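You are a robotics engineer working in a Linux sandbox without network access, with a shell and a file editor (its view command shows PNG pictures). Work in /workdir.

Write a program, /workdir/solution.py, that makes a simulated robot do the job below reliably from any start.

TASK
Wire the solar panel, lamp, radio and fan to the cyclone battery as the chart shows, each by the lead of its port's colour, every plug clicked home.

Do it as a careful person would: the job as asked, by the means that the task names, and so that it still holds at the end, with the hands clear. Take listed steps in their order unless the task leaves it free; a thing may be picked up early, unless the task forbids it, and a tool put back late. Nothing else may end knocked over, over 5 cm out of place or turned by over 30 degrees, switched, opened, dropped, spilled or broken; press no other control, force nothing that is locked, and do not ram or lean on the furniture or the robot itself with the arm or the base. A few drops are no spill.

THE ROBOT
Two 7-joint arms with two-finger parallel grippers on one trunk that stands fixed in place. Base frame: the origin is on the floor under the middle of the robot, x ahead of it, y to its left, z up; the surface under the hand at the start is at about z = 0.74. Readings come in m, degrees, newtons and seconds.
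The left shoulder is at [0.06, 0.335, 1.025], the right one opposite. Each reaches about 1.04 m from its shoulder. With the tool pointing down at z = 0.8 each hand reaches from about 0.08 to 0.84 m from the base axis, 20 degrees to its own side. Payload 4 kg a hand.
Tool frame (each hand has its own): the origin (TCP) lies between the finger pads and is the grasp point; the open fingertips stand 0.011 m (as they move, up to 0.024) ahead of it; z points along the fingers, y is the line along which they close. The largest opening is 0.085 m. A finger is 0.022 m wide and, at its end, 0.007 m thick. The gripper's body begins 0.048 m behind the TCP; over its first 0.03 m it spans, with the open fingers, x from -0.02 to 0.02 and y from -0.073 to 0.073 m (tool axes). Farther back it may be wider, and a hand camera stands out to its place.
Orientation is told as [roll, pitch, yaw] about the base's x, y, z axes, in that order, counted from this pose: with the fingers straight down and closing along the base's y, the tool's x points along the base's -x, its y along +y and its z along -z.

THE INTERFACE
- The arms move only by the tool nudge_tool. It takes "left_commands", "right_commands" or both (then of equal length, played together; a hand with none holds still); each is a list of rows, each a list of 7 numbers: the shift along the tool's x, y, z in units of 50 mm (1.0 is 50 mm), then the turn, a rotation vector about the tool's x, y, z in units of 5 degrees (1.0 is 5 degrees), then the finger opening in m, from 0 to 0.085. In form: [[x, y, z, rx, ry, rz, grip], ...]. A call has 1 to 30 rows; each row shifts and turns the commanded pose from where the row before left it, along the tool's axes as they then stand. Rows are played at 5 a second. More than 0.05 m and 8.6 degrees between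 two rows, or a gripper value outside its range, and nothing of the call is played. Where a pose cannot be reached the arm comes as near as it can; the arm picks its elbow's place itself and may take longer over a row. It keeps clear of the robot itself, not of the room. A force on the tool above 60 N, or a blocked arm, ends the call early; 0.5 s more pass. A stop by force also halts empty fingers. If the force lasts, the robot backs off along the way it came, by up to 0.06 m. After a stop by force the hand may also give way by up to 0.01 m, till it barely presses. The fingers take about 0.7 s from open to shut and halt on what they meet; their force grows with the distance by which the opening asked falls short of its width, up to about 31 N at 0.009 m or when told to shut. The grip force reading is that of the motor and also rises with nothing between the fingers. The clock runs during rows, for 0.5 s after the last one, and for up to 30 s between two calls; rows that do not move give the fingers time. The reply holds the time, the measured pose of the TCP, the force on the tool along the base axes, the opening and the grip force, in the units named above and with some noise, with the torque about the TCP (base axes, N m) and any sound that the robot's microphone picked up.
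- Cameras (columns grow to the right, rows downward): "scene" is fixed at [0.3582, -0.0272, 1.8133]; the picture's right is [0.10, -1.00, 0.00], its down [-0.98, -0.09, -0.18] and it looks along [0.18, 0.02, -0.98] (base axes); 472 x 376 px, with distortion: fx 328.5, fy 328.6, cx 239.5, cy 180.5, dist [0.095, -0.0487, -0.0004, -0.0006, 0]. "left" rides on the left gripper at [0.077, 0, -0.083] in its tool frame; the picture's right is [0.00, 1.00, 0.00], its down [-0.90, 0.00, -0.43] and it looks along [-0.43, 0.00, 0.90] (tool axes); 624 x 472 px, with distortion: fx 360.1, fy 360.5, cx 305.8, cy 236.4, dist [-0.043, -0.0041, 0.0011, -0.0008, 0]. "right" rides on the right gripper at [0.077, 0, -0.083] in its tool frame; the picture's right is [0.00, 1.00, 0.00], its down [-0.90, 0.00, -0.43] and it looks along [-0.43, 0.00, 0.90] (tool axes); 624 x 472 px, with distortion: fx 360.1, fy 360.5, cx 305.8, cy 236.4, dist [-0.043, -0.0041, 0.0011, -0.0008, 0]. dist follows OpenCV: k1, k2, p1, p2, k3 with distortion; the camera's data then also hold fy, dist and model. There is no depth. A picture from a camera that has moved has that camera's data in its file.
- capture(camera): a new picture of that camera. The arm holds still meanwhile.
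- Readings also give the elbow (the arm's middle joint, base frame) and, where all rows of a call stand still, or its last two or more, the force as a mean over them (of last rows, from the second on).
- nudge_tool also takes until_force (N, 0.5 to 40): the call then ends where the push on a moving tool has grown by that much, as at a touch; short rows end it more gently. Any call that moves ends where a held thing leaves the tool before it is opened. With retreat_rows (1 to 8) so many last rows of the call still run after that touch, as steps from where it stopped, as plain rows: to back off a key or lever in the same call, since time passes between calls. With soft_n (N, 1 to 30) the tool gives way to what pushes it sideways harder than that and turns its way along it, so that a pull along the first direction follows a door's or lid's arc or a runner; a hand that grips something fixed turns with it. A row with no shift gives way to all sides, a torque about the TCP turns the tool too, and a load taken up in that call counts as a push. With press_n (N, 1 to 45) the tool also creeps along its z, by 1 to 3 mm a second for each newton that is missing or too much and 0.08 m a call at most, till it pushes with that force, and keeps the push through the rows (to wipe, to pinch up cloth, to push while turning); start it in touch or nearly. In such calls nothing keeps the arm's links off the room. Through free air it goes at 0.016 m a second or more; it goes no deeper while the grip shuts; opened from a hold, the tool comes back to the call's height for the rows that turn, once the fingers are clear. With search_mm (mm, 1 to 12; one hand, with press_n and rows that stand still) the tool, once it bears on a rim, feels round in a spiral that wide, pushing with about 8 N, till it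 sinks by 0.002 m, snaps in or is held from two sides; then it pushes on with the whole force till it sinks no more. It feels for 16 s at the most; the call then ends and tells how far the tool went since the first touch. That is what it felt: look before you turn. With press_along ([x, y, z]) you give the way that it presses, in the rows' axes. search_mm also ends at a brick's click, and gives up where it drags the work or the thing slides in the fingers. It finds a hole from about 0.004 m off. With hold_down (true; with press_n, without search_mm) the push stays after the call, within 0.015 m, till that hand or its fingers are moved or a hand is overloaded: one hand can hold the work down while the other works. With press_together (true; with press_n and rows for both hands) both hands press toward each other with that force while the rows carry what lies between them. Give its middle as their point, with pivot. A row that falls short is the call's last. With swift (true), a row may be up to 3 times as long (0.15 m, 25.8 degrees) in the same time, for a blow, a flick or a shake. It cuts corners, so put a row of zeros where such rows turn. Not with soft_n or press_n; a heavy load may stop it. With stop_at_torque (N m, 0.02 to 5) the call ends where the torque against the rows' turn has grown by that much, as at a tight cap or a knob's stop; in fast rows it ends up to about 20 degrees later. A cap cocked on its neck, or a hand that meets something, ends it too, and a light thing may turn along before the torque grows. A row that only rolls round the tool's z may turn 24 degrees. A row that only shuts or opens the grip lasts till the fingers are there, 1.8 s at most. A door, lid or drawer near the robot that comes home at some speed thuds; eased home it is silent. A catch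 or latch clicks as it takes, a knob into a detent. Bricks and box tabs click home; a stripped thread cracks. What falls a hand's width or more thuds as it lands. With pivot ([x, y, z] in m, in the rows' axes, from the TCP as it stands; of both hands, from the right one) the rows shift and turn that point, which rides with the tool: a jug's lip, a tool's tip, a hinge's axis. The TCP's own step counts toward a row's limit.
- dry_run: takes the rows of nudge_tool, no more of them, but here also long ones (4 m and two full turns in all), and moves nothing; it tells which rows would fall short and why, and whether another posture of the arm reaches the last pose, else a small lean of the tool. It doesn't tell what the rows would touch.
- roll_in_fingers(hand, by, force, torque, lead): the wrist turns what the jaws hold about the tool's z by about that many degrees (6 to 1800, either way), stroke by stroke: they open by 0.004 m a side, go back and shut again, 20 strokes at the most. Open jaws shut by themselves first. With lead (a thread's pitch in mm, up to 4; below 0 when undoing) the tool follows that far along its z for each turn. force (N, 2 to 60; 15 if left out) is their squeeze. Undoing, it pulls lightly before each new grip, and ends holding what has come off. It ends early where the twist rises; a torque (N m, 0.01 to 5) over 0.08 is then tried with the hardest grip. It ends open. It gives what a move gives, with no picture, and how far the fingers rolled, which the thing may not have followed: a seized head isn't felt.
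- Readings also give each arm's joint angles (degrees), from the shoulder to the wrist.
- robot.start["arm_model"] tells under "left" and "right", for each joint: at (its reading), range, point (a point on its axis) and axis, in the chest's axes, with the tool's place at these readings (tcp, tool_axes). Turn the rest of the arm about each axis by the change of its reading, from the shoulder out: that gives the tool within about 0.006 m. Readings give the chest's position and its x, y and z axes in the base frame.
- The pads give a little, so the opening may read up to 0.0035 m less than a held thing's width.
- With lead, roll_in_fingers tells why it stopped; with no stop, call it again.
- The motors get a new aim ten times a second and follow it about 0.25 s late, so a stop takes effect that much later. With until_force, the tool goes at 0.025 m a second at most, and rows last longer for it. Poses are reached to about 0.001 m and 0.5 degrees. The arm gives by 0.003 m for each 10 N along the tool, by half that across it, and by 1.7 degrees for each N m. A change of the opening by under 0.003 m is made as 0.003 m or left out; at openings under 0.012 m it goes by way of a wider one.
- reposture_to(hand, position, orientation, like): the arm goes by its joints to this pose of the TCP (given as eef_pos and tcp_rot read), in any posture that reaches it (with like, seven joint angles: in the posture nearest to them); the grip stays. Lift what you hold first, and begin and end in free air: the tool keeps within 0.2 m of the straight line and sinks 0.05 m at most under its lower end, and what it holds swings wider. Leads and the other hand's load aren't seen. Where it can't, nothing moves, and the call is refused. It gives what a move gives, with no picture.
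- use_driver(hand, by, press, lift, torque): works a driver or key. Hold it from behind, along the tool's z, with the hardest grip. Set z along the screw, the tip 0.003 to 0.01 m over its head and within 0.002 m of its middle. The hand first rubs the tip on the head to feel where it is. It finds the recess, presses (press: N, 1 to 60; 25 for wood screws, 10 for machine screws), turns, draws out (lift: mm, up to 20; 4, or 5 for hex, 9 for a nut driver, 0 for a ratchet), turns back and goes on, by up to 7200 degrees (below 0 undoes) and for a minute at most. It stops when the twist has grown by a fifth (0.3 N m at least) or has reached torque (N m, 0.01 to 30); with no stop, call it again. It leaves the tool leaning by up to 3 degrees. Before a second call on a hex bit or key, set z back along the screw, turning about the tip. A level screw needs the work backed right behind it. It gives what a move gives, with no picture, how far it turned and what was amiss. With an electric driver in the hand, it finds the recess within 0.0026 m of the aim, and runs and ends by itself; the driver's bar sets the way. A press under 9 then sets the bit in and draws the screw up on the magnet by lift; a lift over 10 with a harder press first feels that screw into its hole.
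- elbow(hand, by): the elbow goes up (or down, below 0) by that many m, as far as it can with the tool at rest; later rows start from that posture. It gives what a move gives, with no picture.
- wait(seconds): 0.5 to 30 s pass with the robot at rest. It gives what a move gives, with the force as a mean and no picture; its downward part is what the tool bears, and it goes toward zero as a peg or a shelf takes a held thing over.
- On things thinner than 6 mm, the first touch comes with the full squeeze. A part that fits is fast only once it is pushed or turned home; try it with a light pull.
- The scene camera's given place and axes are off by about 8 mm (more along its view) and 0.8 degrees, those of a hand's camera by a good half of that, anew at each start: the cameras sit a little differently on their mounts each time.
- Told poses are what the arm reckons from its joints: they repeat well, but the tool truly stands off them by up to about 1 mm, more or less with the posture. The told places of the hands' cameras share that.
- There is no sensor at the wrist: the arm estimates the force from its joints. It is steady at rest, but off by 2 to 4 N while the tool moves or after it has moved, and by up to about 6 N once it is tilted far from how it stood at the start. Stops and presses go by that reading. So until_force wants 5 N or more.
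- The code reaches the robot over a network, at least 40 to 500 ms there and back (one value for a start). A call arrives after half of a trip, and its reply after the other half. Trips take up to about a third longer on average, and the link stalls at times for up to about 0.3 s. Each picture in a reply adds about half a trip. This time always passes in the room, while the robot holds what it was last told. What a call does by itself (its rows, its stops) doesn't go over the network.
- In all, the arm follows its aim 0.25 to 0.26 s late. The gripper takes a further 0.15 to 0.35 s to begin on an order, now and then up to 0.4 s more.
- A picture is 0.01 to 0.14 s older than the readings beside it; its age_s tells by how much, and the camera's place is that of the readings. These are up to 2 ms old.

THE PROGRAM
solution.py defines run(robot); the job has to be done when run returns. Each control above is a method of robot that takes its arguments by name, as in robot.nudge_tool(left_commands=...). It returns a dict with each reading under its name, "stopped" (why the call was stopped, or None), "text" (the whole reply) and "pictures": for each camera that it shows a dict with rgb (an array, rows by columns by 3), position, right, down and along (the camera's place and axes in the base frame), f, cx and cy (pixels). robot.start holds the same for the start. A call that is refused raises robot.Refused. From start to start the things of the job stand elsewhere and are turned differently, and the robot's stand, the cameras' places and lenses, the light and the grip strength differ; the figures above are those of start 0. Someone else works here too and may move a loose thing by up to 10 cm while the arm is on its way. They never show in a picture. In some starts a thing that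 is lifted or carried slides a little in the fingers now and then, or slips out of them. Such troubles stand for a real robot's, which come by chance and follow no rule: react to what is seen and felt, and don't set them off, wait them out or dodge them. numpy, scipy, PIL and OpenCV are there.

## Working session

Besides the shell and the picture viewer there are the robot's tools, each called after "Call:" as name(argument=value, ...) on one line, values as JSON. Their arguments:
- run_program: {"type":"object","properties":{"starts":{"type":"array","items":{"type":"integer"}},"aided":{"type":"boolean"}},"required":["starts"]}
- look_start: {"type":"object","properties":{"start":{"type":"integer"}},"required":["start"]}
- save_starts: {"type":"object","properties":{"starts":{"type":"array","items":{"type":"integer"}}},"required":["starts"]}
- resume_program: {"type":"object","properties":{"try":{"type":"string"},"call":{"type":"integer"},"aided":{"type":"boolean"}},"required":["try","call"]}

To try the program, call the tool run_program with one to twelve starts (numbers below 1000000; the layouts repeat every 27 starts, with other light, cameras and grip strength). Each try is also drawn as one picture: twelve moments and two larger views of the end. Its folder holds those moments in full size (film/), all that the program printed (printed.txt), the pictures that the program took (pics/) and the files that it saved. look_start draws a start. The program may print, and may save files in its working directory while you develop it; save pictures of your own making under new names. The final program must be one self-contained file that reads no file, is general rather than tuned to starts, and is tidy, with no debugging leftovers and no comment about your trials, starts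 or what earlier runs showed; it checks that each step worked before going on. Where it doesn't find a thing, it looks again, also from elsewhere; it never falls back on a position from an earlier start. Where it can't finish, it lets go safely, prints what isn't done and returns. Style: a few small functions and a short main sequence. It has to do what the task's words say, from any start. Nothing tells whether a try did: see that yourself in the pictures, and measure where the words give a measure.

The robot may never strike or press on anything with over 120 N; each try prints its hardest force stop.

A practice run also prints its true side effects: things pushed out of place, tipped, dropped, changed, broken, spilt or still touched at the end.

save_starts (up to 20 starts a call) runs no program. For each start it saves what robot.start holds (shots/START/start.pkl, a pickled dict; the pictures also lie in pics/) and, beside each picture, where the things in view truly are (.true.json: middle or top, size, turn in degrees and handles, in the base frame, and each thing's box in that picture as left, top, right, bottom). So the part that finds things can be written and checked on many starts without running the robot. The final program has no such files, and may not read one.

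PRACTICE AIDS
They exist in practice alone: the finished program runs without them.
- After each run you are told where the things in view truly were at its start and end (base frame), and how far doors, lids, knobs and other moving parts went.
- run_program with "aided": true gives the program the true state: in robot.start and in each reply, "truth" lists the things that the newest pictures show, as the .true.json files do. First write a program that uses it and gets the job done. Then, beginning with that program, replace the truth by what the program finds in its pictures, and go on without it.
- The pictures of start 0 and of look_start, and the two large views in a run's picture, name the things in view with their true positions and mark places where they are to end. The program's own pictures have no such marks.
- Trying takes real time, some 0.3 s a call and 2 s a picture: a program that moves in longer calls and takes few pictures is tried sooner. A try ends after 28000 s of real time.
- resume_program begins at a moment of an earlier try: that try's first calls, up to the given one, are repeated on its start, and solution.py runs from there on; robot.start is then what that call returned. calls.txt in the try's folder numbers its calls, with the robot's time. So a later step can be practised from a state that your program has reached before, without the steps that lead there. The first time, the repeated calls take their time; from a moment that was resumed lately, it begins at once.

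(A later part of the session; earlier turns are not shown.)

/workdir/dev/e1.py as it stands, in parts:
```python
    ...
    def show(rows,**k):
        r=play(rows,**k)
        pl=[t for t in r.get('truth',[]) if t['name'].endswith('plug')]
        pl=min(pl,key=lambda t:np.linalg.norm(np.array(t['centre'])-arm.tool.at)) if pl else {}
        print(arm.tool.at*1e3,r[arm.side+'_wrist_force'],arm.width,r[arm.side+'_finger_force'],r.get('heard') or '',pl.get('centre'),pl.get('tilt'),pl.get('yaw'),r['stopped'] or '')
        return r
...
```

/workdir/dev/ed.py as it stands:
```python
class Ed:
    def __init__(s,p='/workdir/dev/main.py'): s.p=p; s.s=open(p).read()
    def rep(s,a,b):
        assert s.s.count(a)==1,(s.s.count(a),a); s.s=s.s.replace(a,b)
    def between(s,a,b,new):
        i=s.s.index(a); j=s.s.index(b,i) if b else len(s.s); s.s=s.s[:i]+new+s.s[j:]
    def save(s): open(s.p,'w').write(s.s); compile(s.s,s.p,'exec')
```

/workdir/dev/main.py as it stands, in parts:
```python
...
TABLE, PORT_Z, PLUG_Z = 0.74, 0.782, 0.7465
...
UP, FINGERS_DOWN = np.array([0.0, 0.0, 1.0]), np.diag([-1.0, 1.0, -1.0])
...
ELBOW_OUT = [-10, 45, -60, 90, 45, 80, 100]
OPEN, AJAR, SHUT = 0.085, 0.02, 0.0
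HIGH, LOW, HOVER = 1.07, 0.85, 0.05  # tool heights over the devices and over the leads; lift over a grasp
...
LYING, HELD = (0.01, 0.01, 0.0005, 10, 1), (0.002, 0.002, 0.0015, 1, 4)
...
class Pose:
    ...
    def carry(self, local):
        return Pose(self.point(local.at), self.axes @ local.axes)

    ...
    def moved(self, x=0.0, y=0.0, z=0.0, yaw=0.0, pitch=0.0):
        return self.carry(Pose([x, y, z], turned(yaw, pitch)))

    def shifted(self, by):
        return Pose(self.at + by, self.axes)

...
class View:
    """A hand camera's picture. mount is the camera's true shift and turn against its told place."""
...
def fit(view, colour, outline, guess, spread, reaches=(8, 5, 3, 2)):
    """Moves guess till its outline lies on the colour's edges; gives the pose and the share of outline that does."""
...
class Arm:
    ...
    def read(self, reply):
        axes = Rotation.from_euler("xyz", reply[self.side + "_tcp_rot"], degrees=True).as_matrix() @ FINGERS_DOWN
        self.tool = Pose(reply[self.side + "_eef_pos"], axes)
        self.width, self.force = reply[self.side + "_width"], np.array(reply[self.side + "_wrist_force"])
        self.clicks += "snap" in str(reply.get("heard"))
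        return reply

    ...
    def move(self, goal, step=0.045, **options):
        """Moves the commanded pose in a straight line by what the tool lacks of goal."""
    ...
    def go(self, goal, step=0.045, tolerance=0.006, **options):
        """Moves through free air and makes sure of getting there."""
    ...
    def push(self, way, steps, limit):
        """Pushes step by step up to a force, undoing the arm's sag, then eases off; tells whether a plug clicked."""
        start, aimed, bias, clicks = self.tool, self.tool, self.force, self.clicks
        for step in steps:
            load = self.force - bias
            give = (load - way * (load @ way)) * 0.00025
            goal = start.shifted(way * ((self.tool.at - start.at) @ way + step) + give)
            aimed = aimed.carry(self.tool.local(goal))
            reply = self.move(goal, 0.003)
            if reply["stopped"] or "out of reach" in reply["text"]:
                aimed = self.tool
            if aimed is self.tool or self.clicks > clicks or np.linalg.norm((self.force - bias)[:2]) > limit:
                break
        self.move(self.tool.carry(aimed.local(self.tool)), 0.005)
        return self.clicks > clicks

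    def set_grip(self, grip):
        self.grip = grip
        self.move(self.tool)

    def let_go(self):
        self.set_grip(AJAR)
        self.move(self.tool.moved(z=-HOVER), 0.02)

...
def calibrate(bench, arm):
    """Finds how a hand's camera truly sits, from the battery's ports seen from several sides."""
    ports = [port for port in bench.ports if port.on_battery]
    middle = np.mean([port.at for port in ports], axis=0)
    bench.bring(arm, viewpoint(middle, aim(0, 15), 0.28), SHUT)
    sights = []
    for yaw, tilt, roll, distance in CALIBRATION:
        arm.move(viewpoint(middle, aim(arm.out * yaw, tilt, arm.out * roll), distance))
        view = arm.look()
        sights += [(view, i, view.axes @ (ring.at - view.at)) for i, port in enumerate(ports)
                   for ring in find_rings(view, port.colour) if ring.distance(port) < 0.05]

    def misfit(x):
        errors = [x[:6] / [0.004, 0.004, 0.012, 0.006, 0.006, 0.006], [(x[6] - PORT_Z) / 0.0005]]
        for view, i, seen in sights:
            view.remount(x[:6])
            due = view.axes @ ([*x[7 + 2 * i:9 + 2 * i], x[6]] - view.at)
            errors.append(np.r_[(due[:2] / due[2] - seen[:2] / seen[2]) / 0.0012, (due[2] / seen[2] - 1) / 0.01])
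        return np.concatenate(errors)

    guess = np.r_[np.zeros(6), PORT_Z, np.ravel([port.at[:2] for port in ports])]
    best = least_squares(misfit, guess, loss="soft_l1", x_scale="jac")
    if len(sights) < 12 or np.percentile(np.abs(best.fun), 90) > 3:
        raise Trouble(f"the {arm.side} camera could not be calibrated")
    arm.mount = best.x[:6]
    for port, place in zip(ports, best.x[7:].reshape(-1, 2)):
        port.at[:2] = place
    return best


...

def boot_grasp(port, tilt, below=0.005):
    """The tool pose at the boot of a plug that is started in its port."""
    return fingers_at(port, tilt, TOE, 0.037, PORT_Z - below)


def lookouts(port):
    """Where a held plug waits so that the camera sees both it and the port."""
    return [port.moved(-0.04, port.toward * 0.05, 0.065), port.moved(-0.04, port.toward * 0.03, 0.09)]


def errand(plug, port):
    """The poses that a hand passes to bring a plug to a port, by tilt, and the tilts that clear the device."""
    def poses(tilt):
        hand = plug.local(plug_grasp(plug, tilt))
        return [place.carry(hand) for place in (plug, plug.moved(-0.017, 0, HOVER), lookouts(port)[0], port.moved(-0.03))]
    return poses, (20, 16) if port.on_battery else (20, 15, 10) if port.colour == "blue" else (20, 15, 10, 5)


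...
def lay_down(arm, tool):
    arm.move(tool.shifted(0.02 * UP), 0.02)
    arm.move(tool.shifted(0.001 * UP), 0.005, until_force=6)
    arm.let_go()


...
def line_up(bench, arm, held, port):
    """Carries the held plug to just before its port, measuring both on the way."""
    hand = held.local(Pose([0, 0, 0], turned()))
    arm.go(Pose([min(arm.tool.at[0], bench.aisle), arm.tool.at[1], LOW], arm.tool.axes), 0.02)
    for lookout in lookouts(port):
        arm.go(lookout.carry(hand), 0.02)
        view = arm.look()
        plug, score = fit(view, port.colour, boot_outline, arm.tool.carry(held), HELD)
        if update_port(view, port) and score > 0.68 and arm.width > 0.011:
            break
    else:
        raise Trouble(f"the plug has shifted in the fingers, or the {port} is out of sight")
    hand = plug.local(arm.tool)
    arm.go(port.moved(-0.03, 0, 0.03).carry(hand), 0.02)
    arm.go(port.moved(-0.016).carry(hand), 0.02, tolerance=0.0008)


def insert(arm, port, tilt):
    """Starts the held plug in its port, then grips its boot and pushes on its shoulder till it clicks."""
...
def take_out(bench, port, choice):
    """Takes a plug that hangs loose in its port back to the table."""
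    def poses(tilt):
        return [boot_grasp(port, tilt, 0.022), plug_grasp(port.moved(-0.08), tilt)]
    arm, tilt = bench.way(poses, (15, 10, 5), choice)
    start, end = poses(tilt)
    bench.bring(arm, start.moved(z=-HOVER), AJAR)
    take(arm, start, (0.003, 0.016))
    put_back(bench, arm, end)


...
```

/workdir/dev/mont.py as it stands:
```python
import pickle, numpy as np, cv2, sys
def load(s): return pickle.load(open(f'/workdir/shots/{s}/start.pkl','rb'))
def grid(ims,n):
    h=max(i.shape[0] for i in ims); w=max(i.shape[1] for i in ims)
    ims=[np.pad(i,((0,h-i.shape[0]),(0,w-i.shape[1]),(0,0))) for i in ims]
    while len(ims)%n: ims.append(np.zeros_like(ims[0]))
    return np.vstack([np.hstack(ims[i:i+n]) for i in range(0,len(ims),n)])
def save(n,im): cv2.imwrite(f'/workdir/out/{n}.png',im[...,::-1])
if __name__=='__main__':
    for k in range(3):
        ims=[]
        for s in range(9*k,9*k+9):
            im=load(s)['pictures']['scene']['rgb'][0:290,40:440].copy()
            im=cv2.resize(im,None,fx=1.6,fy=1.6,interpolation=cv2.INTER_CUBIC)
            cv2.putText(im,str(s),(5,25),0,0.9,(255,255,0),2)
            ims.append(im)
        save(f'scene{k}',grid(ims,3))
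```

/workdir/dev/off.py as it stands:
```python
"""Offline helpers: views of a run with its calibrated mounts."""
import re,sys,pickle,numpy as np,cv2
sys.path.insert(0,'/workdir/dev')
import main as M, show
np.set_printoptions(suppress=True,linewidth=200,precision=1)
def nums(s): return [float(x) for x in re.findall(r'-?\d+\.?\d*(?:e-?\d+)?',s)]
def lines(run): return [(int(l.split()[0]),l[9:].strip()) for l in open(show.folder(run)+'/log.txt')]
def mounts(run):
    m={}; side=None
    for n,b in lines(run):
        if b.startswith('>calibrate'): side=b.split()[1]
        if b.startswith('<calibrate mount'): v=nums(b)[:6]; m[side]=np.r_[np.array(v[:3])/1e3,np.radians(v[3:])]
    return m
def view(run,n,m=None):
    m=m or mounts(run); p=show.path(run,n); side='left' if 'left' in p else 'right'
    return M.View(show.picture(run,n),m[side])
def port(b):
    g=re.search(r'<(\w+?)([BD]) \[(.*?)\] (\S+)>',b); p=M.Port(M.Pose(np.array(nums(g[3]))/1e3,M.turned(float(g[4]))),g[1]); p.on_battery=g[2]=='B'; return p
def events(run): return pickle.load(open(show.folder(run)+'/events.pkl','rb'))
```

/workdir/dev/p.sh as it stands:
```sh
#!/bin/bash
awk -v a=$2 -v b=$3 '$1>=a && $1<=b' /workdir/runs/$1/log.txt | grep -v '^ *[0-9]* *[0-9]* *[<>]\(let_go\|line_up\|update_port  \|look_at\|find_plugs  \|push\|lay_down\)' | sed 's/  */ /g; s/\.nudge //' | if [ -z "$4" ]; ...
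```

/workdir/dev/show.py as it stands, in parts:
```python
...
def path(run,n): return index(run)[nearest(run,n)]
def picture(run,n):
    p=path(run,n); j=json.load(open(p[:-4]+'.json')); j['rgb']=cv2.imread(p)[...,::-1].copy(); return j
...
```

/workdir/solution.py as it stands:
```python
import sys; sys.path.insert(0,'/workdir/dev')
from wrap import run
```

View /workdir/out/show.png

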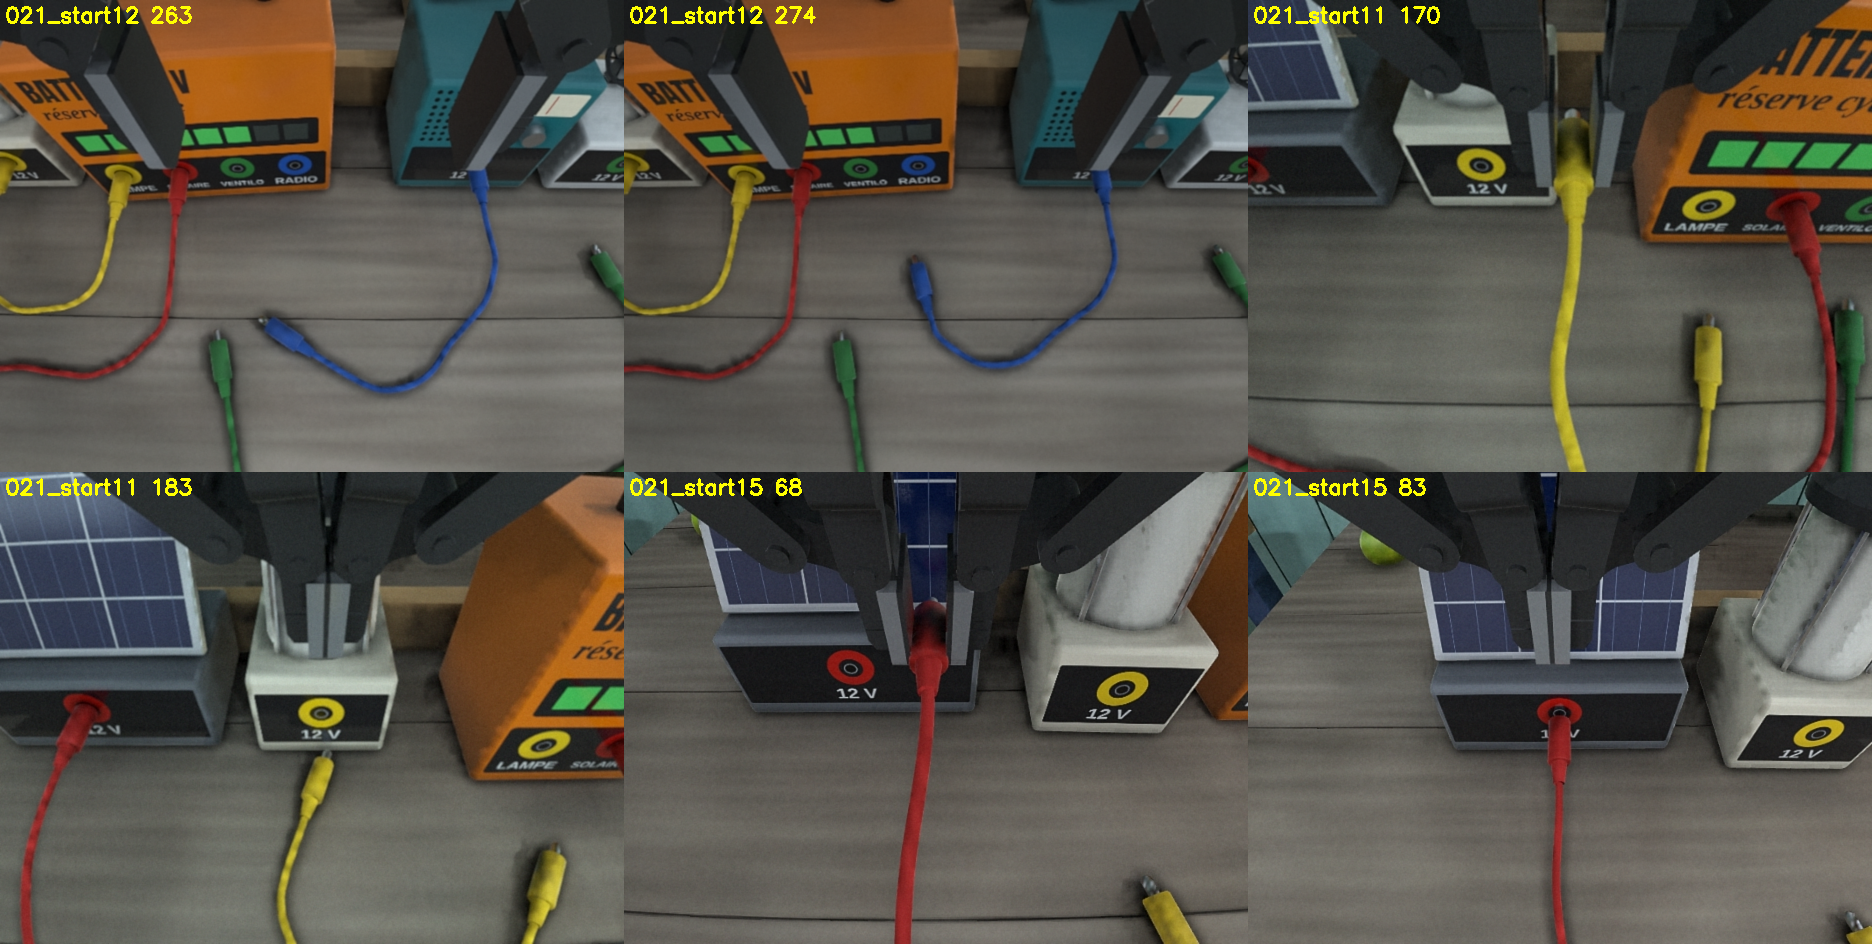

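```bash
cd /workdir/dev; python3 - <<'EOF'
from off import *
for e in events('021_start12'):
    if e[0]=='call' and 268<=e[1]<=274:
        r=e[3]; print(e[1],r.get('right_width'),[(t['centre'],t['yaw'],t['tilt']) for t in r.get('truth',[]) if t['name']=='blue plug' and t['centre'][1]>-.1])
EOF
cat > t15.py <<'EOF'
from off import *
import glob
out=[]
for d in sorted(sum((glob.glob(f'/workdir/runs/{a}*') for a in sys.argv[1:]),[])):
    run=d.split('/')[-1]; ev={e[1]:e[3] for e in events(run) if e[0]=='call'}; st=[]
    for n,b in lines(run):
        w=b.split()[0]
        if w[0]=='>': st.append(w[1:])
        if w=='>insert': P=port(b); side=b.split()[1]; seq=[n]
        if 'insert' in st and w=='.nudge': seq.append(n)
        if w=='<insert' and 'TROUBLE' not in b:
            def T(n): return min((t for t in ev[n]['truth'] if t['name']==P.colour+' plug'),key=lambda t:np.linalg.norm(np.array(t['centre'])-P.at))
            z=lambda n:ev[n][side+'_eef_pos'][2]*1e3; F=lambda n:-ev[n][side+'_wrist_force'][0]
            k=next(i for i,n in enumerate(seq) if i and 'snap' in str(ev[n].get('heard')))
            o=[i for i,n in enumerate(seq) if ev[n][side+'_width']>.016]
            e1=o[0]-2 if o else k-1
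            out.append((max(map(F,seq)),T(seq[0])['centre'][2]*1e3-782,T(seq[0])['tilt']-90,(T(seq[0])['centre'][1]-T(seq[-1])['centre'][1])*1e3,z(seq[e1])-z(seq[0]),T(seq[e1])['tilt']-90,T(seq[k-1])['tilt']-90,z(seq[k-1])-z(seq[o[-1]+1]) if o else 0,len(o)>0))
A=np.array(sorted(out),float); print('F z0 pitch0 y0 dz1 pitch1 pitch2 dz2 stage2')
for g in np.array_split(A,6): print(g.mean(0),'|y|',np.abs(g[:,3]).mean().round(1),len(g))
EOF
python3 t15.py 021
```

```text
268 0.0122 [([0.37, -0.01, 0.758], -33.0, 90)]
269 0.0122 [([0.381, -0.011, 0.767], -90.0, 90)]
270 0.0122 [([0.38, -0.012, 0.747], -90.0, 90)]
271 0.0204 [([0.382, -0.012, 0.746], -71.0, 90)]
272 0.0204 [([0.375, -0.012, 0.796], -71.0, 90)]
273 0.0853 [([0.412, -0.018, 0.747], -75.0, 90)]
274 None [([0.412, -0.018, 0.747], -75.0, 90)]
F z0 pitch0 y0 dz1 pitch1 pitch2 dz2 stage2
[ 9.5  0.1  0.  -0.1 -0.2  0.2  0.2  0.   0. ] |y| 0.4 8
[11.2 -0.1  0.2  0.5 -0.   0.8  0.8  0.   0. ] |y| 0.7 8
[13.8 -0.1  0.1  0.  -0.5  1.5  1.8 -0.2  0.1] |y| 0.5 8
[17.1 -0.1 -0.2  0.3  0.   0.4  1.8 -1.   1. ] |y| 0.5 8
[23.  -0.4  0.8  0.  -0.4  1.8  4.  -1.6  1. ] |y| 0.2 8
[29.6 -0.4  0.2 -0.3 -0.4  2.1  4.5 -1.5  1. ] |y| 0.8 8
```

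```bash
cd /workdir/dev; cat > t12.py <<'EOF'
from off import *
import glob
R=[]
for d in sorted(sum((glob.glob(f'/workdir/runs/{a}*') for a in sys.argv[1:]),[])):
    run=d.split('/')[-1]
    for e in events(run):
        if e[0]=='fit' and len(e[7])==5 and e[7][0]==M.HELD[0] and e[11]:
            n=e[1]; t=e[11]; c=t['name'].split()[0]; g=M.Pose(e[5],e[6])
            v=M.View(show.picture(run,n),np.zeros(6)); v.at,v.axes=e[3],e[4]
            S=[[M.fit(v,c,o,g.moved(-.016,pitch=p).moved(.016),M.HELD)[1] for p in (0,-30,-15,15,30)] for o in (M.boot_outline,M.plug_outline)]
            R.append((S[0][0]-max(S[0][1:]),f"{run[:3]}_{run[9:]:2} {n:3} {c[0]} t{t['tilt']:3} "+' | '.join(' '.join(f'{x:.2f}' for x in s) for s in S),S[0][0],t['tilt']))
R.sort(); print(len(R))
for i,r in enumerate(R):
    if i<6 or r[2]<.75 or abs(r[3]-90)>1: print(r[1])
EOF
python3 t12.py 014 015 018 019 021
```

```text
177
015_18 168 y t 59 0.61 0.94 0.84 0.45 0.40 | 0.27 0.39 0.37 0.23 0.20
019_3  110 r t 90 0.53 0.57 0.73 0.61 0.52 | 0.44 0.22 0.37 0.39 0.34
019_3   93 r t 90 0.63 0.76 0.72 0.60 0.47 | 0.42 0.34 0.33 0.35 0.28
015_2   98 r t 90 0.61 0.70 0.68 0.48 0.41 | 0.45 0.39 0.41 0.36 0.31
021_15 159 r t 90 0.68 0.28 0.48 0.76 0.65 | 0.53 0.26 0.33 0.33 0.40
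014_10 266 g t 90 0.89 0.95 0.79 0.58 0.47 | 0.46 0.55 0.39 0.36 0.28
019_3  143 r t 90 0.62 0.67 0.66 0.57 0.48 | 0.46 0.22 0.30 0.42 0.35
021_15 161 r t 90 0.64 0.47 0.53 0.68 0.57 | 0.46 0.28 0.32 0.36 0.43
021_16 180 y t 92 0.94 0.16 0.74 0.88 0.81 | 0.58 0.17 0.34 0.57 0.48
021_8  313 g t 90 0.73 0.53 0.65 0.41 0.32 | 0.48 0.38 0.39 0.37 0.31
015_18 373 b t 86 0.94 0.85 0.83 0.70 0.54 | 0.57 0.52 0.45 0.45 0.33
015_25 213 b t 88 0.98 0.82 0.67 0.88 0.65 | 0.58 0.41 0.33 0.40 0.35
018_18 227 y t 90 0.73 0.30 0.52 0.62 0.55 | 0.46 0.27 0.22 0.34 0.33
014_13 203 b t 92 0.98 0.27 0.70 0.86 0.70 | 0.64 0.27 0.38 0.49 0.40
```

```bash
cd /workdir/dev; cat > e4.py <<'EOF'
from ed import Ed
e=Ed()
e.rep('''    def let_go(self):
        self.set_grip(AJAR)''','''    def let_go(self, grip=AJAR):
        self.set_grip(grip)''')
e.rep('''    arm.move(tool.shifted(0.001 * UP), 0.005, until_force=6)
    arm.let_go()''','''    arm.move(tool.shifted(0.001 * UP), 0.005, until_force=6)
    arm.let_go(WIDE)''')
e.rep("OPEN, AJAR, SHUT = 0.085, 0.02, 0.0","OPEN, WIDE, AJAR, SHUT = 0.085, 0.04, 0.02, 0.0")
e.rep("    return poses, (20, 16) if port.on_battery else (20, 15, 10) if port.colour == \"blue\" else (20, 15, 10, 5)","    return poses, (20, 16) if port.on_battery else (20, 15, 10)")
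e.rep("def boot_grasp(port, tilt, below=0.005):","def boot_grasp(port, tilt, below=0.009):")
e.rep("TOE, 0.037, PORT_Z - below","TOE, 0.0365, PORT_Z - below")
e.rep("port.moved(-0.04, port.toward * 0.03, 0.09)","port.moved(-0.07, port.toward * 0.065, 0.06)")
e.rep("give = (load - way * (load @ way)) * 0.00025","give = (load - way * (load @ way)) * 0.00025 - UP * (load @ way) * 0.00008")
e.rep("arm.go(port.moved(-0.016).carry(hand)","arm.go(port.moved(-0.016, 0, 0.0004).carry(hand)")
e.rep("(15, 10, 5), choice)","(15, 10), choice)")
e.save()
EOF
python3 e4.py
cat > publish.sh <<'EOF'
#!/bin/bash
# copies main.py to solution.py
grep -v '^    return best$' /workdir/dev/main.py > /workdir/solution.py
python3 - <<'PY'
s=open('/workdir/dev/main.py').read()
a="        port.at[:2] = place\n    return best\n"
assert s.count(a)==1
open('/workdir/solution.py','w').write(s.replace(a,"        port.at[:2] = place\n"))
PY
python3 -m py_compile /workdir/solution.py && wc -l /workdir/solution.py
EOF
cat > stub.sh <<'EOF'
#!/bin/bash
printf "import sys; sys.path.insert(0,'/workdir/dev')\nfrom ${1:-wrap} import run\n" > /workdir/solution.py
EOF
chmod +x publish.sh stub.sh; ./publish.sh
```

```text
760 /workdir/solution.py
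```

Call:
run_program(starts=[125,127,128])

```text
start 125: the program ran to its end; ended at 572 s after 354 calls; force stops 0; side effects: none; picture: runs/022_start125/film.png
truly, at the start (base frame, m): red lead middle [0.379, 0.2, 0.742]; red plug middle [0.449, 0.021, 0.746], turned -107.0 degrees; red plug middle [0.526, 0.323, 0.746], turned -107.0 degrees; yellow lead middle [0.464, 0.154, 0.743]; yellow plug middle [0.542, 0.101, 0.746], turned -90.0 degrees; yellow plug middle [0.531, 0.211, 0.746], turned -91.0 degrees; blue lead middle [0.465, -0.151, 0.743]; blue plug middle [0.515, -0.066, 0.746], turned -68.0 degrees; blue plug middle [0.552, -0.186, 0.746], turned -68.0 degrees; green lead middle [0.361, -0.176, 0.737]; green plug middle [0.481, -0.023, 0.746], turned -91.0 degrees; green plug middle [0.464, -0.34, 0.746], turned -91.0 degrees
truly, at the end (base frame, m): red lead middle [0.474, 0.18, 0.756]; red plug middle [0.583, 0.026, 0.782], turned -95.0 degrees; red plug middle [0.591, 0.33, 0.782], turned -90.0 degrees; yellow lead middle [0.516, 0.126, 0.776]; yellow plug middle [0.588, 0.073, 0.782], turned -94.0 degrees; yellow plug middle [0.591, 0.174, 0.782], turned -90.0 degrees; blue lead middle [0.512, -0.131, 0.775]; blue plug middle [0.576, -0.067, 0.782], turned -95.0 degrees; blue plug middle [0.591, -0.196, 0.782], turned -90.0 degrees; green lead middle [0.477, -0.181, 0.756]; green plug middle [0.58, -0.021, 0.782], turned -94.0 degrees; green plug middle [0.589, -0.35, 0.782], turned -93.0 degrees; battery fan middle [0.656, -0.351, 0.838], turned -90.0 degrees; solar panel middle [0.656, 0.33, 0.862], turned -90.0 degrees
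All eight plugs are home.

start 127: the program ran to its end; ended at 663 s after 402 calls; force stops 1, the hardest at 60 N; side effects: none; picture: runs/022_start127/film.png
truly, at the start (base frame, m): red lead middle [0.423, 0.088, 0.743]; red plug middle [0.536, -0.067, 0.746], turned -92.0 degrees; red plug middle [0.533, 0.244, 0.746], turned -92.0 degrees; yellow lead middle [0.445, 0.05, 0.743]; yellow plug middle [0.534, 0.02, 0.746], turned -75.0 degrees; yellow plug middle [0.494, 0.123, 0.746], turned -75.0 degrees; blue lead middle [0.408, -0.226, 0.743]; blue plug middle [0.489, -0.169, 0.746], turned -92.0 degrees; blue plug middle [0.474, -0.293, 0.746], turned -92.0 degrees; green lead middle [0.362, -0.3, 0.739]; green plug middle [0.475, -0.14, 0.746], turned -88.0 degrees; green plug middle [0.473, -0.46, 0.746], turned -88.0 degrees; storm radio middle [0.632, -0.289, 0.808], turned -93.0 degrees; battery fan middle [0.643, -0.439, 0.838], turned -78.0 degrees; cyclone battery middle [0.634, -0.099, 0.835], turned -85.0 degrees; storm lamp middle [0.639, 0.073, 0.827], turned -96.0 degrees
truly, at the end (base frame, m): red lead middle [0.471, 0.071, 0.756]; red plug middle [0.567, -0.081, 0.782], turned -85.0 degrees; red plug middle [0.591, 0.23, 0.782], turned -90.0 degrees; yellow lead middle [0.505, 0.021, 0.777]; yellow plug middle [0.563, -0.034, 0.782], turned -86.0 degrees; yellow plug middle [0.59, 0.07, 0.782], turned -92.0 degrees; blue lead middle [0.508, -0.237, 0.777]; blue plug middle [0.575, -0.174, 0.782], turned -86.0 degrees; blue plug middle [0.59, -0.293, 0.782], turned -89.0 degrees; green lead middle [0.466, -0.282, 0.757]; green plug middle [0.571, -0.127, 0.782], turned -86.0 degrees; green plug middle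 [0.591, -0.428, 0.782], turned -90.0 degrees; battery fan middle [0.656, -0.428, 0.838], turned -90.0 degrees
All eight plugs are home.

start 128: the program ran to its end; ended at 891 s after 566 calls; force stops 0; side effects: none; picture: runs/022_start128/film.png
truly, at the start (base frame, m): red lead middle [0.328, 0.272, 0.743]; red plug middle [0.409, 0.098, 0.746], turned -103.0 degrees; red plug middle [0.466, 0.404, 0.746], turned -103.0 degrees; yellow lead middle [0.319, 0.091, 0.743]; yellow plug middle [0.405, 0.055, 0.746], turned -79.0 degrees; yellow plug middle [0.372, 0.16, 0.746], turned -78.0 degrees; blue lead middle [0.371, -0.117, 0.743]; blue plug middle [0.427, -0.035, 0.746], turned -71.0 degrees; blue plug middle [0.455, -0.157, 0.746], turned -71.0 degrees; green lead middle [0.329, -0.146, 0.743]; green plug middle [0.444, 0.013, 0.746], turned -89.0 degrees; green plug middle [0.436, -0.309, 0.746], turned -89.0 degrees; storm radio middle [0.581, -0.15, 0.808], turned -86.0 degrees; cyclone battery middle [0.594, 0.045, 0.835], turned -91.0 degrees; battery fan middle [0.597, -0.293, 0.838], turned -95.0 degrees; storm lamp middle [0.581, 0.205, 0.827], turned -90.0 degrees
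truly, at the end (base frame, m): red lead middle [0.426, 0.241, 0.756]; red plug middle [0.529, 0.07, 0.782], turned -92.0 degrees; red plug middle [0.54, 0.376, 0.782], turned -90.0 degrees; yellow lead middle [0.457, 0.152, 0.772]; yellow plug middle [0.53, 0.116, 0.781], turned -88.0 degrees; yellow plug middle [0.532, 0.201, 0.781], turned -86.0 degrees; blue lead middle [0.46, -0.086, 0.775]; blue plug middle [0.528, -0.024, 0.782], turned -91.0 degrees; blue plug middle [0.539, -0.146, 0.782], turned -90.0 degrees; green lead middle [0.424, -0.134, 0.756]; green plug middle [0.529, 0.023, 0.782], turned -91.0 degrees; green plug middle [0.541, -0.295, 0.782], turned -92.0 degrees; solar panel middle [0.606, 0.376, 0.862], turned -90.0 degrees; battery fan middle [0.606, -0.296, 0.838], turned -90.0 degrees
the yellow plug is no longer where it was seen
no loose yellow plug was found
the fingers did not get a clean hold of the lead
the fingers did not get a clean hold of the lead
the fingers did not get a clean hold of the lead
the yellow plug is no longer where it was seen
All eight plugs are home.
```

```bash
cd /workdir; ls runs/022_start127; grep -n -i "stop\|force" runs/022_start127/calls.txt | cut -c1-200 | head; sed -n 1,4p runs/022_start127/calls.txt | cut -c1-200; cd dev; ./stub.sh
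```

```text
calls.txt
film
film.png
pics
printed.txt
solution.py
1 4.9 s reposture_to
2 8.1 s reposture_to
3 12.7 s reposture_to
4 14.1 s nudge_tool
```

Call:
run_program(starts=[127,128], aided=true)

```text
start 127: the program ran to its end; ended at 800 s after 482 calls; force stops 1, the hardest at 60 N; side effects: none; picture: runs/023_start127/film.png
truly, at the start (base frame, m): red lead middle [0.423, 0.088, 0.743]; red plug middle [0.536, -0.067, 0.746], turned -92.0 degrees; red plug middle [0.533, 0.244, 0.746], turned -92.0 degrees; yellow lead middle [0.445, 0.05, 0.743]; yellow plug middle [0.534, 0.02, 0.746], turned -75.0 degrees; yellow plug middle [0.494, 0.123, 0.746], turned -75.0 degrees; blue lead middle [0.408, -0.226, 0.743]; blue plug middle [0.489, -0.169, 0.746], turned -92.0 degrees; blue plug middle [0.474, -0.293, 0.746], turned -92.0 degrees; green lead middle [0.362, -0.3, 0.739]; green plug middle [0.475, -0.14, 0.746], turned -88.0 degrees; green plug middle [0.473, -0.46, 0.746], turned -88.0 degrees; storm radio middle [0.632, -0.289, 0.808], turned -93.0 degrees; battery fan middle [0.643, -0.439, 0.838], turned -78.0 degrees; cyclone battery middle [0.634, -0.099, 0.835], turned -85.0 degrees; storm lamp middle [0.639, 0.073, 0.827], turned -96.0 degrees
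truly, at the end (base frame, m): red lead middle [0.47, 0.071, 0.756]; red plug middle [0.567, -0.081, 0.781], turned -85.0 degrees; red plug middle [0.59, 0.229, 0.782], turned -91.0 degrees; yellow lead middle [0.505, 0.02, 0.777]; yellow plug middle [0.563, -0.034, 0.782], turned -85.0 degrees; yellow plug middle [0.59, 0.069, 0.782], turned -91.0 degrees; blue lead middle [0.509, -0.237, 0.776]; blue plug middle [0.575, -0.174, 0.782], turned -86.0 degrees; blue plug middle [0.591, -0.292, 0.782], turned -90.0 degrees; green lead middle [0.466, -0.284, 0.756]; green plug middle [0.571, -0.128, 0.781], turned -85.0 degrees; green plug middle [0.591, -0.43, 0.782], turned -90.0 degrees; battery fan middle [0.656, -0.43, 0.838], turned -90.0 degrees
the plug did not click into the blue port of the radio
All eight plugs are home.

start 128: the program ran to its end; ended at 757 s after 487 calls; force stops 0; side effects: none; picture: runs/023_start128/film.png
truly, at the start (base frame, m): red lead middle [0.328, 0.272, 0.743]; red plug middle [0.409, 0.098, 0.746], turned -103.0 degrees; red plug middle [0.466, 0.404, 0.746], turned -103.0 degrees; yellow lead middle [0.319, 0.091, 0.743]; yellow plug middle [0.405, 0.055, 0.746], turned -79.0 degrees; yellow plug middle [0.372, 0.16, 0.746], turned -78.0 degrees; blue lead middle [0.371, -0.117, 0.743]; blue plug middle [0.427, -0.035, 0.746], turned -71.0 degrees; blue plug middle [0.455, -0.157, 0.746], turned -71.0 degrees; green lead middle [0.329, -0.146, 0.743]; green plug middle [0.444, 0.013, 0.746], turned -89.0 degrees; green plug middle [0.436, -0.309, 0.746], turned -89.0 degrees; storm radio middle [0.581, -0.15, 0.808], turned -86.0 degrees; cyclone battery middle [0.594, 0.045, 0.835],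 turned -91.0 degrees; battery fan middle [0.597, -0.293, 0.838], turned -95.0 degrees; storm lamp middle [0.581, 0.205, 0.827], turned -90.0 degrees
truly, at the end (base frame, m): red lead middle [0.424, 0.235, 0.755]; red plug middle [0.529, 0.07, 0.782], turned -90.0 degrees; red plug middle [0.54, 0.378, 0.782], turned -90.0 degrees; yellow lead middle [0.455, 0.152, 0.772]; yellow plug middle [0.53, 0.117, 0.781], turned -91.0 degrees; yellow plug middle [0.529, 0.201, 0.781], turned -85.0 degrees; blue lead middle [0.461, -0.085, 0.774]; blue plug middle [0.527, -0.024, 0.782], turned -91.0 degrees; blue plug middle [0.541, -0.145, 0.782], turned -90.0 degrees; green lead middle [0.425, -0.135, 0.757]; green plug middle [0.528, 0.023, 0.782], turned -92.0 degrees; green plug middle [0.54, -0.296, 0.783], turned -91.0 degrees; solar panel middle [0.606, 0.378, 0.862], turned -90.0 degrees; battery fan middle [0.606, -0.297, 0.838], turned -90.0 degrees
the yellow plug is no longer where it was seen
the fingers did not get a clean hold of the lead
the fingers did not get a clean hold of the lead
the right hand did not get there: stopped in row 5 (right hand): the held thing left the tool
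the right hand did not get there: stopped in row 7 (right hand): the held thing left the tool
All eight plugs are home.
```

```bash
cd /workdir/dev; python3 summ.py 023
```

```text
== 023_start127 snaps 22 15 15 13 24 21 22 16 | gaps 1.8/.98 0.9/1.00 1.1/1.00 1.0/.97 1.2/.92 1.2/.97 2.2/.97 0.3/.97
   181 yellowB ROOM@188 L20 held[0.2 0.7 0.2]-0.0 s0.98 err[-1.1 0.5 0.2] y-0 t90 i5:13 i4:13* 
     ! 236 push stopped in row 4 (right hand): the force on the tool passed its limit at 60 N (the readings are from after th
   223 blueD s5:10 y1.6 R20 held[-0.3 -0.5 0.2]0.3 s0.95 err[ 0.1 -0.3 -0.2] y-0 t90 i6:14 i8:40 @275 the plug did not click into the blue port of the radio
   321 blueB ROOM@328 R20 held[-0.2 -0.6 0.3]0.3 s0.96 err[ 0.2 -1. 1. ] y-0 t90 i4:12 i5:21* 
== 023_start128 snaps 22 22 18 17 14 12 22 20 | gaps 0.6/.97 0.8/.97 1.2/1.00 0.8/.97 1.7/1.00 1.2/1.00 1.1/.95 0.9/1.00
   123 yellowD s8:26 y0.5 ROOM@143 L20 held[-0.1 -0.9 0.2]-0.2 s0.96 err[-0.3 -1.4 -0.1] y0 t90 i6:16 i4:18* 
   182 yellowB ROOM@189 L20 @207 the yellow plug is no longer where it was seen
   207 yellowB ROOM@214 @220 the fingers did not get a clean hold of the lead
   220 yellowB ROOM@229 @238 the fingers did not get a clean hold of the lead
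   238 yellowB ROOM@245 R20 @270 the held thing left the tool
   300 blueD s8:27 y-0.0 R20 @326 the held thing left the tool
```

```bash
cd /workdir/dev; F='pic\|^[0-9]* [0-9]* [<>]\(take\|pick\|find_plugs\|update\|examine\|fetch\)'; ./p.sh 023_start127 227 240 | grep -v "$F" | cut -c1-150;  ./p.sh 023_start127 256 272 | grep -v "$F" | cut -c1-110; python3 show.py 023_start127 226 239 023_start128 185 188 203 206 213 228 244
```

```text
227 387 .repos r [ 449.8 -293.9 1069.8] [0.0, -12.0, -0.1] F [1.0, -0.4, -0.2] w 0.0 
228 389 r [ 507.7 -293.6 891.6] [0.0, -15.1, 0.3] F [2.0, 0.1, -0.4] w 0.0 
229 390 r [ 538.8 -294.5 891.1] [0.0, -15.0, -0.3] F [1.8, 0.3, 0.2] w 0.0 
230 390 >back_up <blueD [ 582.1 -286.2 782. ] -2.9>
230 390 >shove <blueD [ 582.1 -286.2 782. ] -2.9> (0.0900 0 0)
231 392 r [ 535. -285.5 848.2] [0.0, -19.7, 0.2] F [2.3, 0.2, 1.0] w 0.0 
232 395 r [ 551.3 -286. 801. ] [0.0, -20.3, 0.1] F [1.2, 0.9, -1.1] w 0.0 {'until_force': 8} 
233 397 r [ 562.4 -286.7 800.9] [0.0, -19.8, 0.1] F [-10.2, 1.9, 3.2] w 0.0 
234 399 r [ 569.7 -285.5 802.3] [0.1, -20.0, 0.1] F [-7.8, 2.4, -0.5] w 0.0 
235 401 r [ 573.6 -285.5 802.6] [-0.2, -20.4, -0.3] F [-9.3, 2.0, 2.2] w 0.0 
236 402 r [ 578.8 -284.8 801.8] [-0.4, -20.2, 0.3] F [1.8, -1.1, -0.9] w 0.0004 STOP !! stopped in row 4 (right hand): the force on the tool passed it
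237 404 r [ 578.7 -285.1 801.8] [-0.3, -20.2, 0.3] F [1.9, -1.1, -1.0] w 0.0 
238 405 r [ 548.8 -285.5 821.6] [-0.3, -20.2, 0.3] F [1.9, 1.4, -1.1] w 0.0 
239 407 r [ 552.8 -285.6 891.3] [0.1, -15.2, 0.1] F [1.5, -0.7, -0.4] w 0.0 
240 407 <shove None <blueD [ 603. -294.6 782. ] 1.6>
240 407 <back_up None <blueD [ 603. -294.6 782. ] 1.6>
240 407 >find_plug <blueD [ 603. -294.6 782. ] 1.6>
256 433 r [ 579.3 -292.8 804.1] [0.0, -20.2, 1.1] F [-8.3, 1.9, 0.0] w 0.0127 
257 434 r [ 579.7 -293. 804.4] [0.2, -19.6, 1.4] F [-14.4, 3.0, -0.3] w 0.0127 
258 436 r [ 579.9 -293.1 804.7] [0.1, -19.3, 1.4] F [1.1, -0.4, -0.8] w 0.0127 
259 438 r [ 579.9 -293.1 804.7] [0.1, -19.3, 1.4] F [1.2, -0.4, -0.6] w 0.0204 
260 440 r [ 549.1 -296.6 791.7] [0.1, -20.1, 0.8] F [4.2, -0.4, -0.9] w 0.0204 
261 442 r [ 549.1 -296.4 791.6] [0.1, -20.1, 0.9] F [3.9, 0.4, -1.0] w 0.0064 
262 444 r [ 549.1 -296.5 791.2] [0.1, -19.8, 1.0] F [-6.1, 0.2, 1.1] w 0.0064 
263 445 r [ 549.3 -296.4 790.6] [0.1, -19.7, 1.0] F [-15.1, -1.3, 0.6] w 0.0064 
264 447 r [ 549.7 -296.7 791.3] [0.2, -19.1, 1.1] F [-22.3, -0.3, -0.9] w 0.0064 
265 448 r [ 550.4 -295.7 792.9] [0.2, -19.5, 0.9] F [-29.0, -0.3, -2.5] w 0.0064 
266 450 r [ 554.9 -294.9 793.6] [0.1, -20.2, 0.9] F [-32.5, 1.0, -2.6] w 0.0072 
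267 451 r [ 557.2 -294.9 793.3] [0.2, -20.0, 0.9] F [-35.0, 3.0, -3.1] w 0.0075 
268 453 r [ 557.6 -294.9 793.3] [0.3, -19.5, 0.7] F [-40.5, 2.2, -1.9] w 0.0081 
269 455 r [ 557.4 -294.6 792.8] [0.3, -19.6, 0.9] F [3.7, 1.6, -3.9] w 0.0081 
269 455 <insert TROUBLE the plug did not click into the blue port of the radio
269 455 >put_back right <[ 467.2 -293.6 767.9] -1.6>
270 457 r [ 508. -294.9 793.5] [0.2, -19.6, 0.8] F [1.9, -1.9, -0.5] w 0.0056 
271 459 r [ 507.6 -295. 850.2] [0.2, -19.7, 0.9] F [2.0, 0.8, -2.4] w 0.0056 
272 461 r [ 466.9 -292.4 788.1] [0.0, -19.9, -1.7] F [2.6, -1.7, 1.8] w 0.0056 
```

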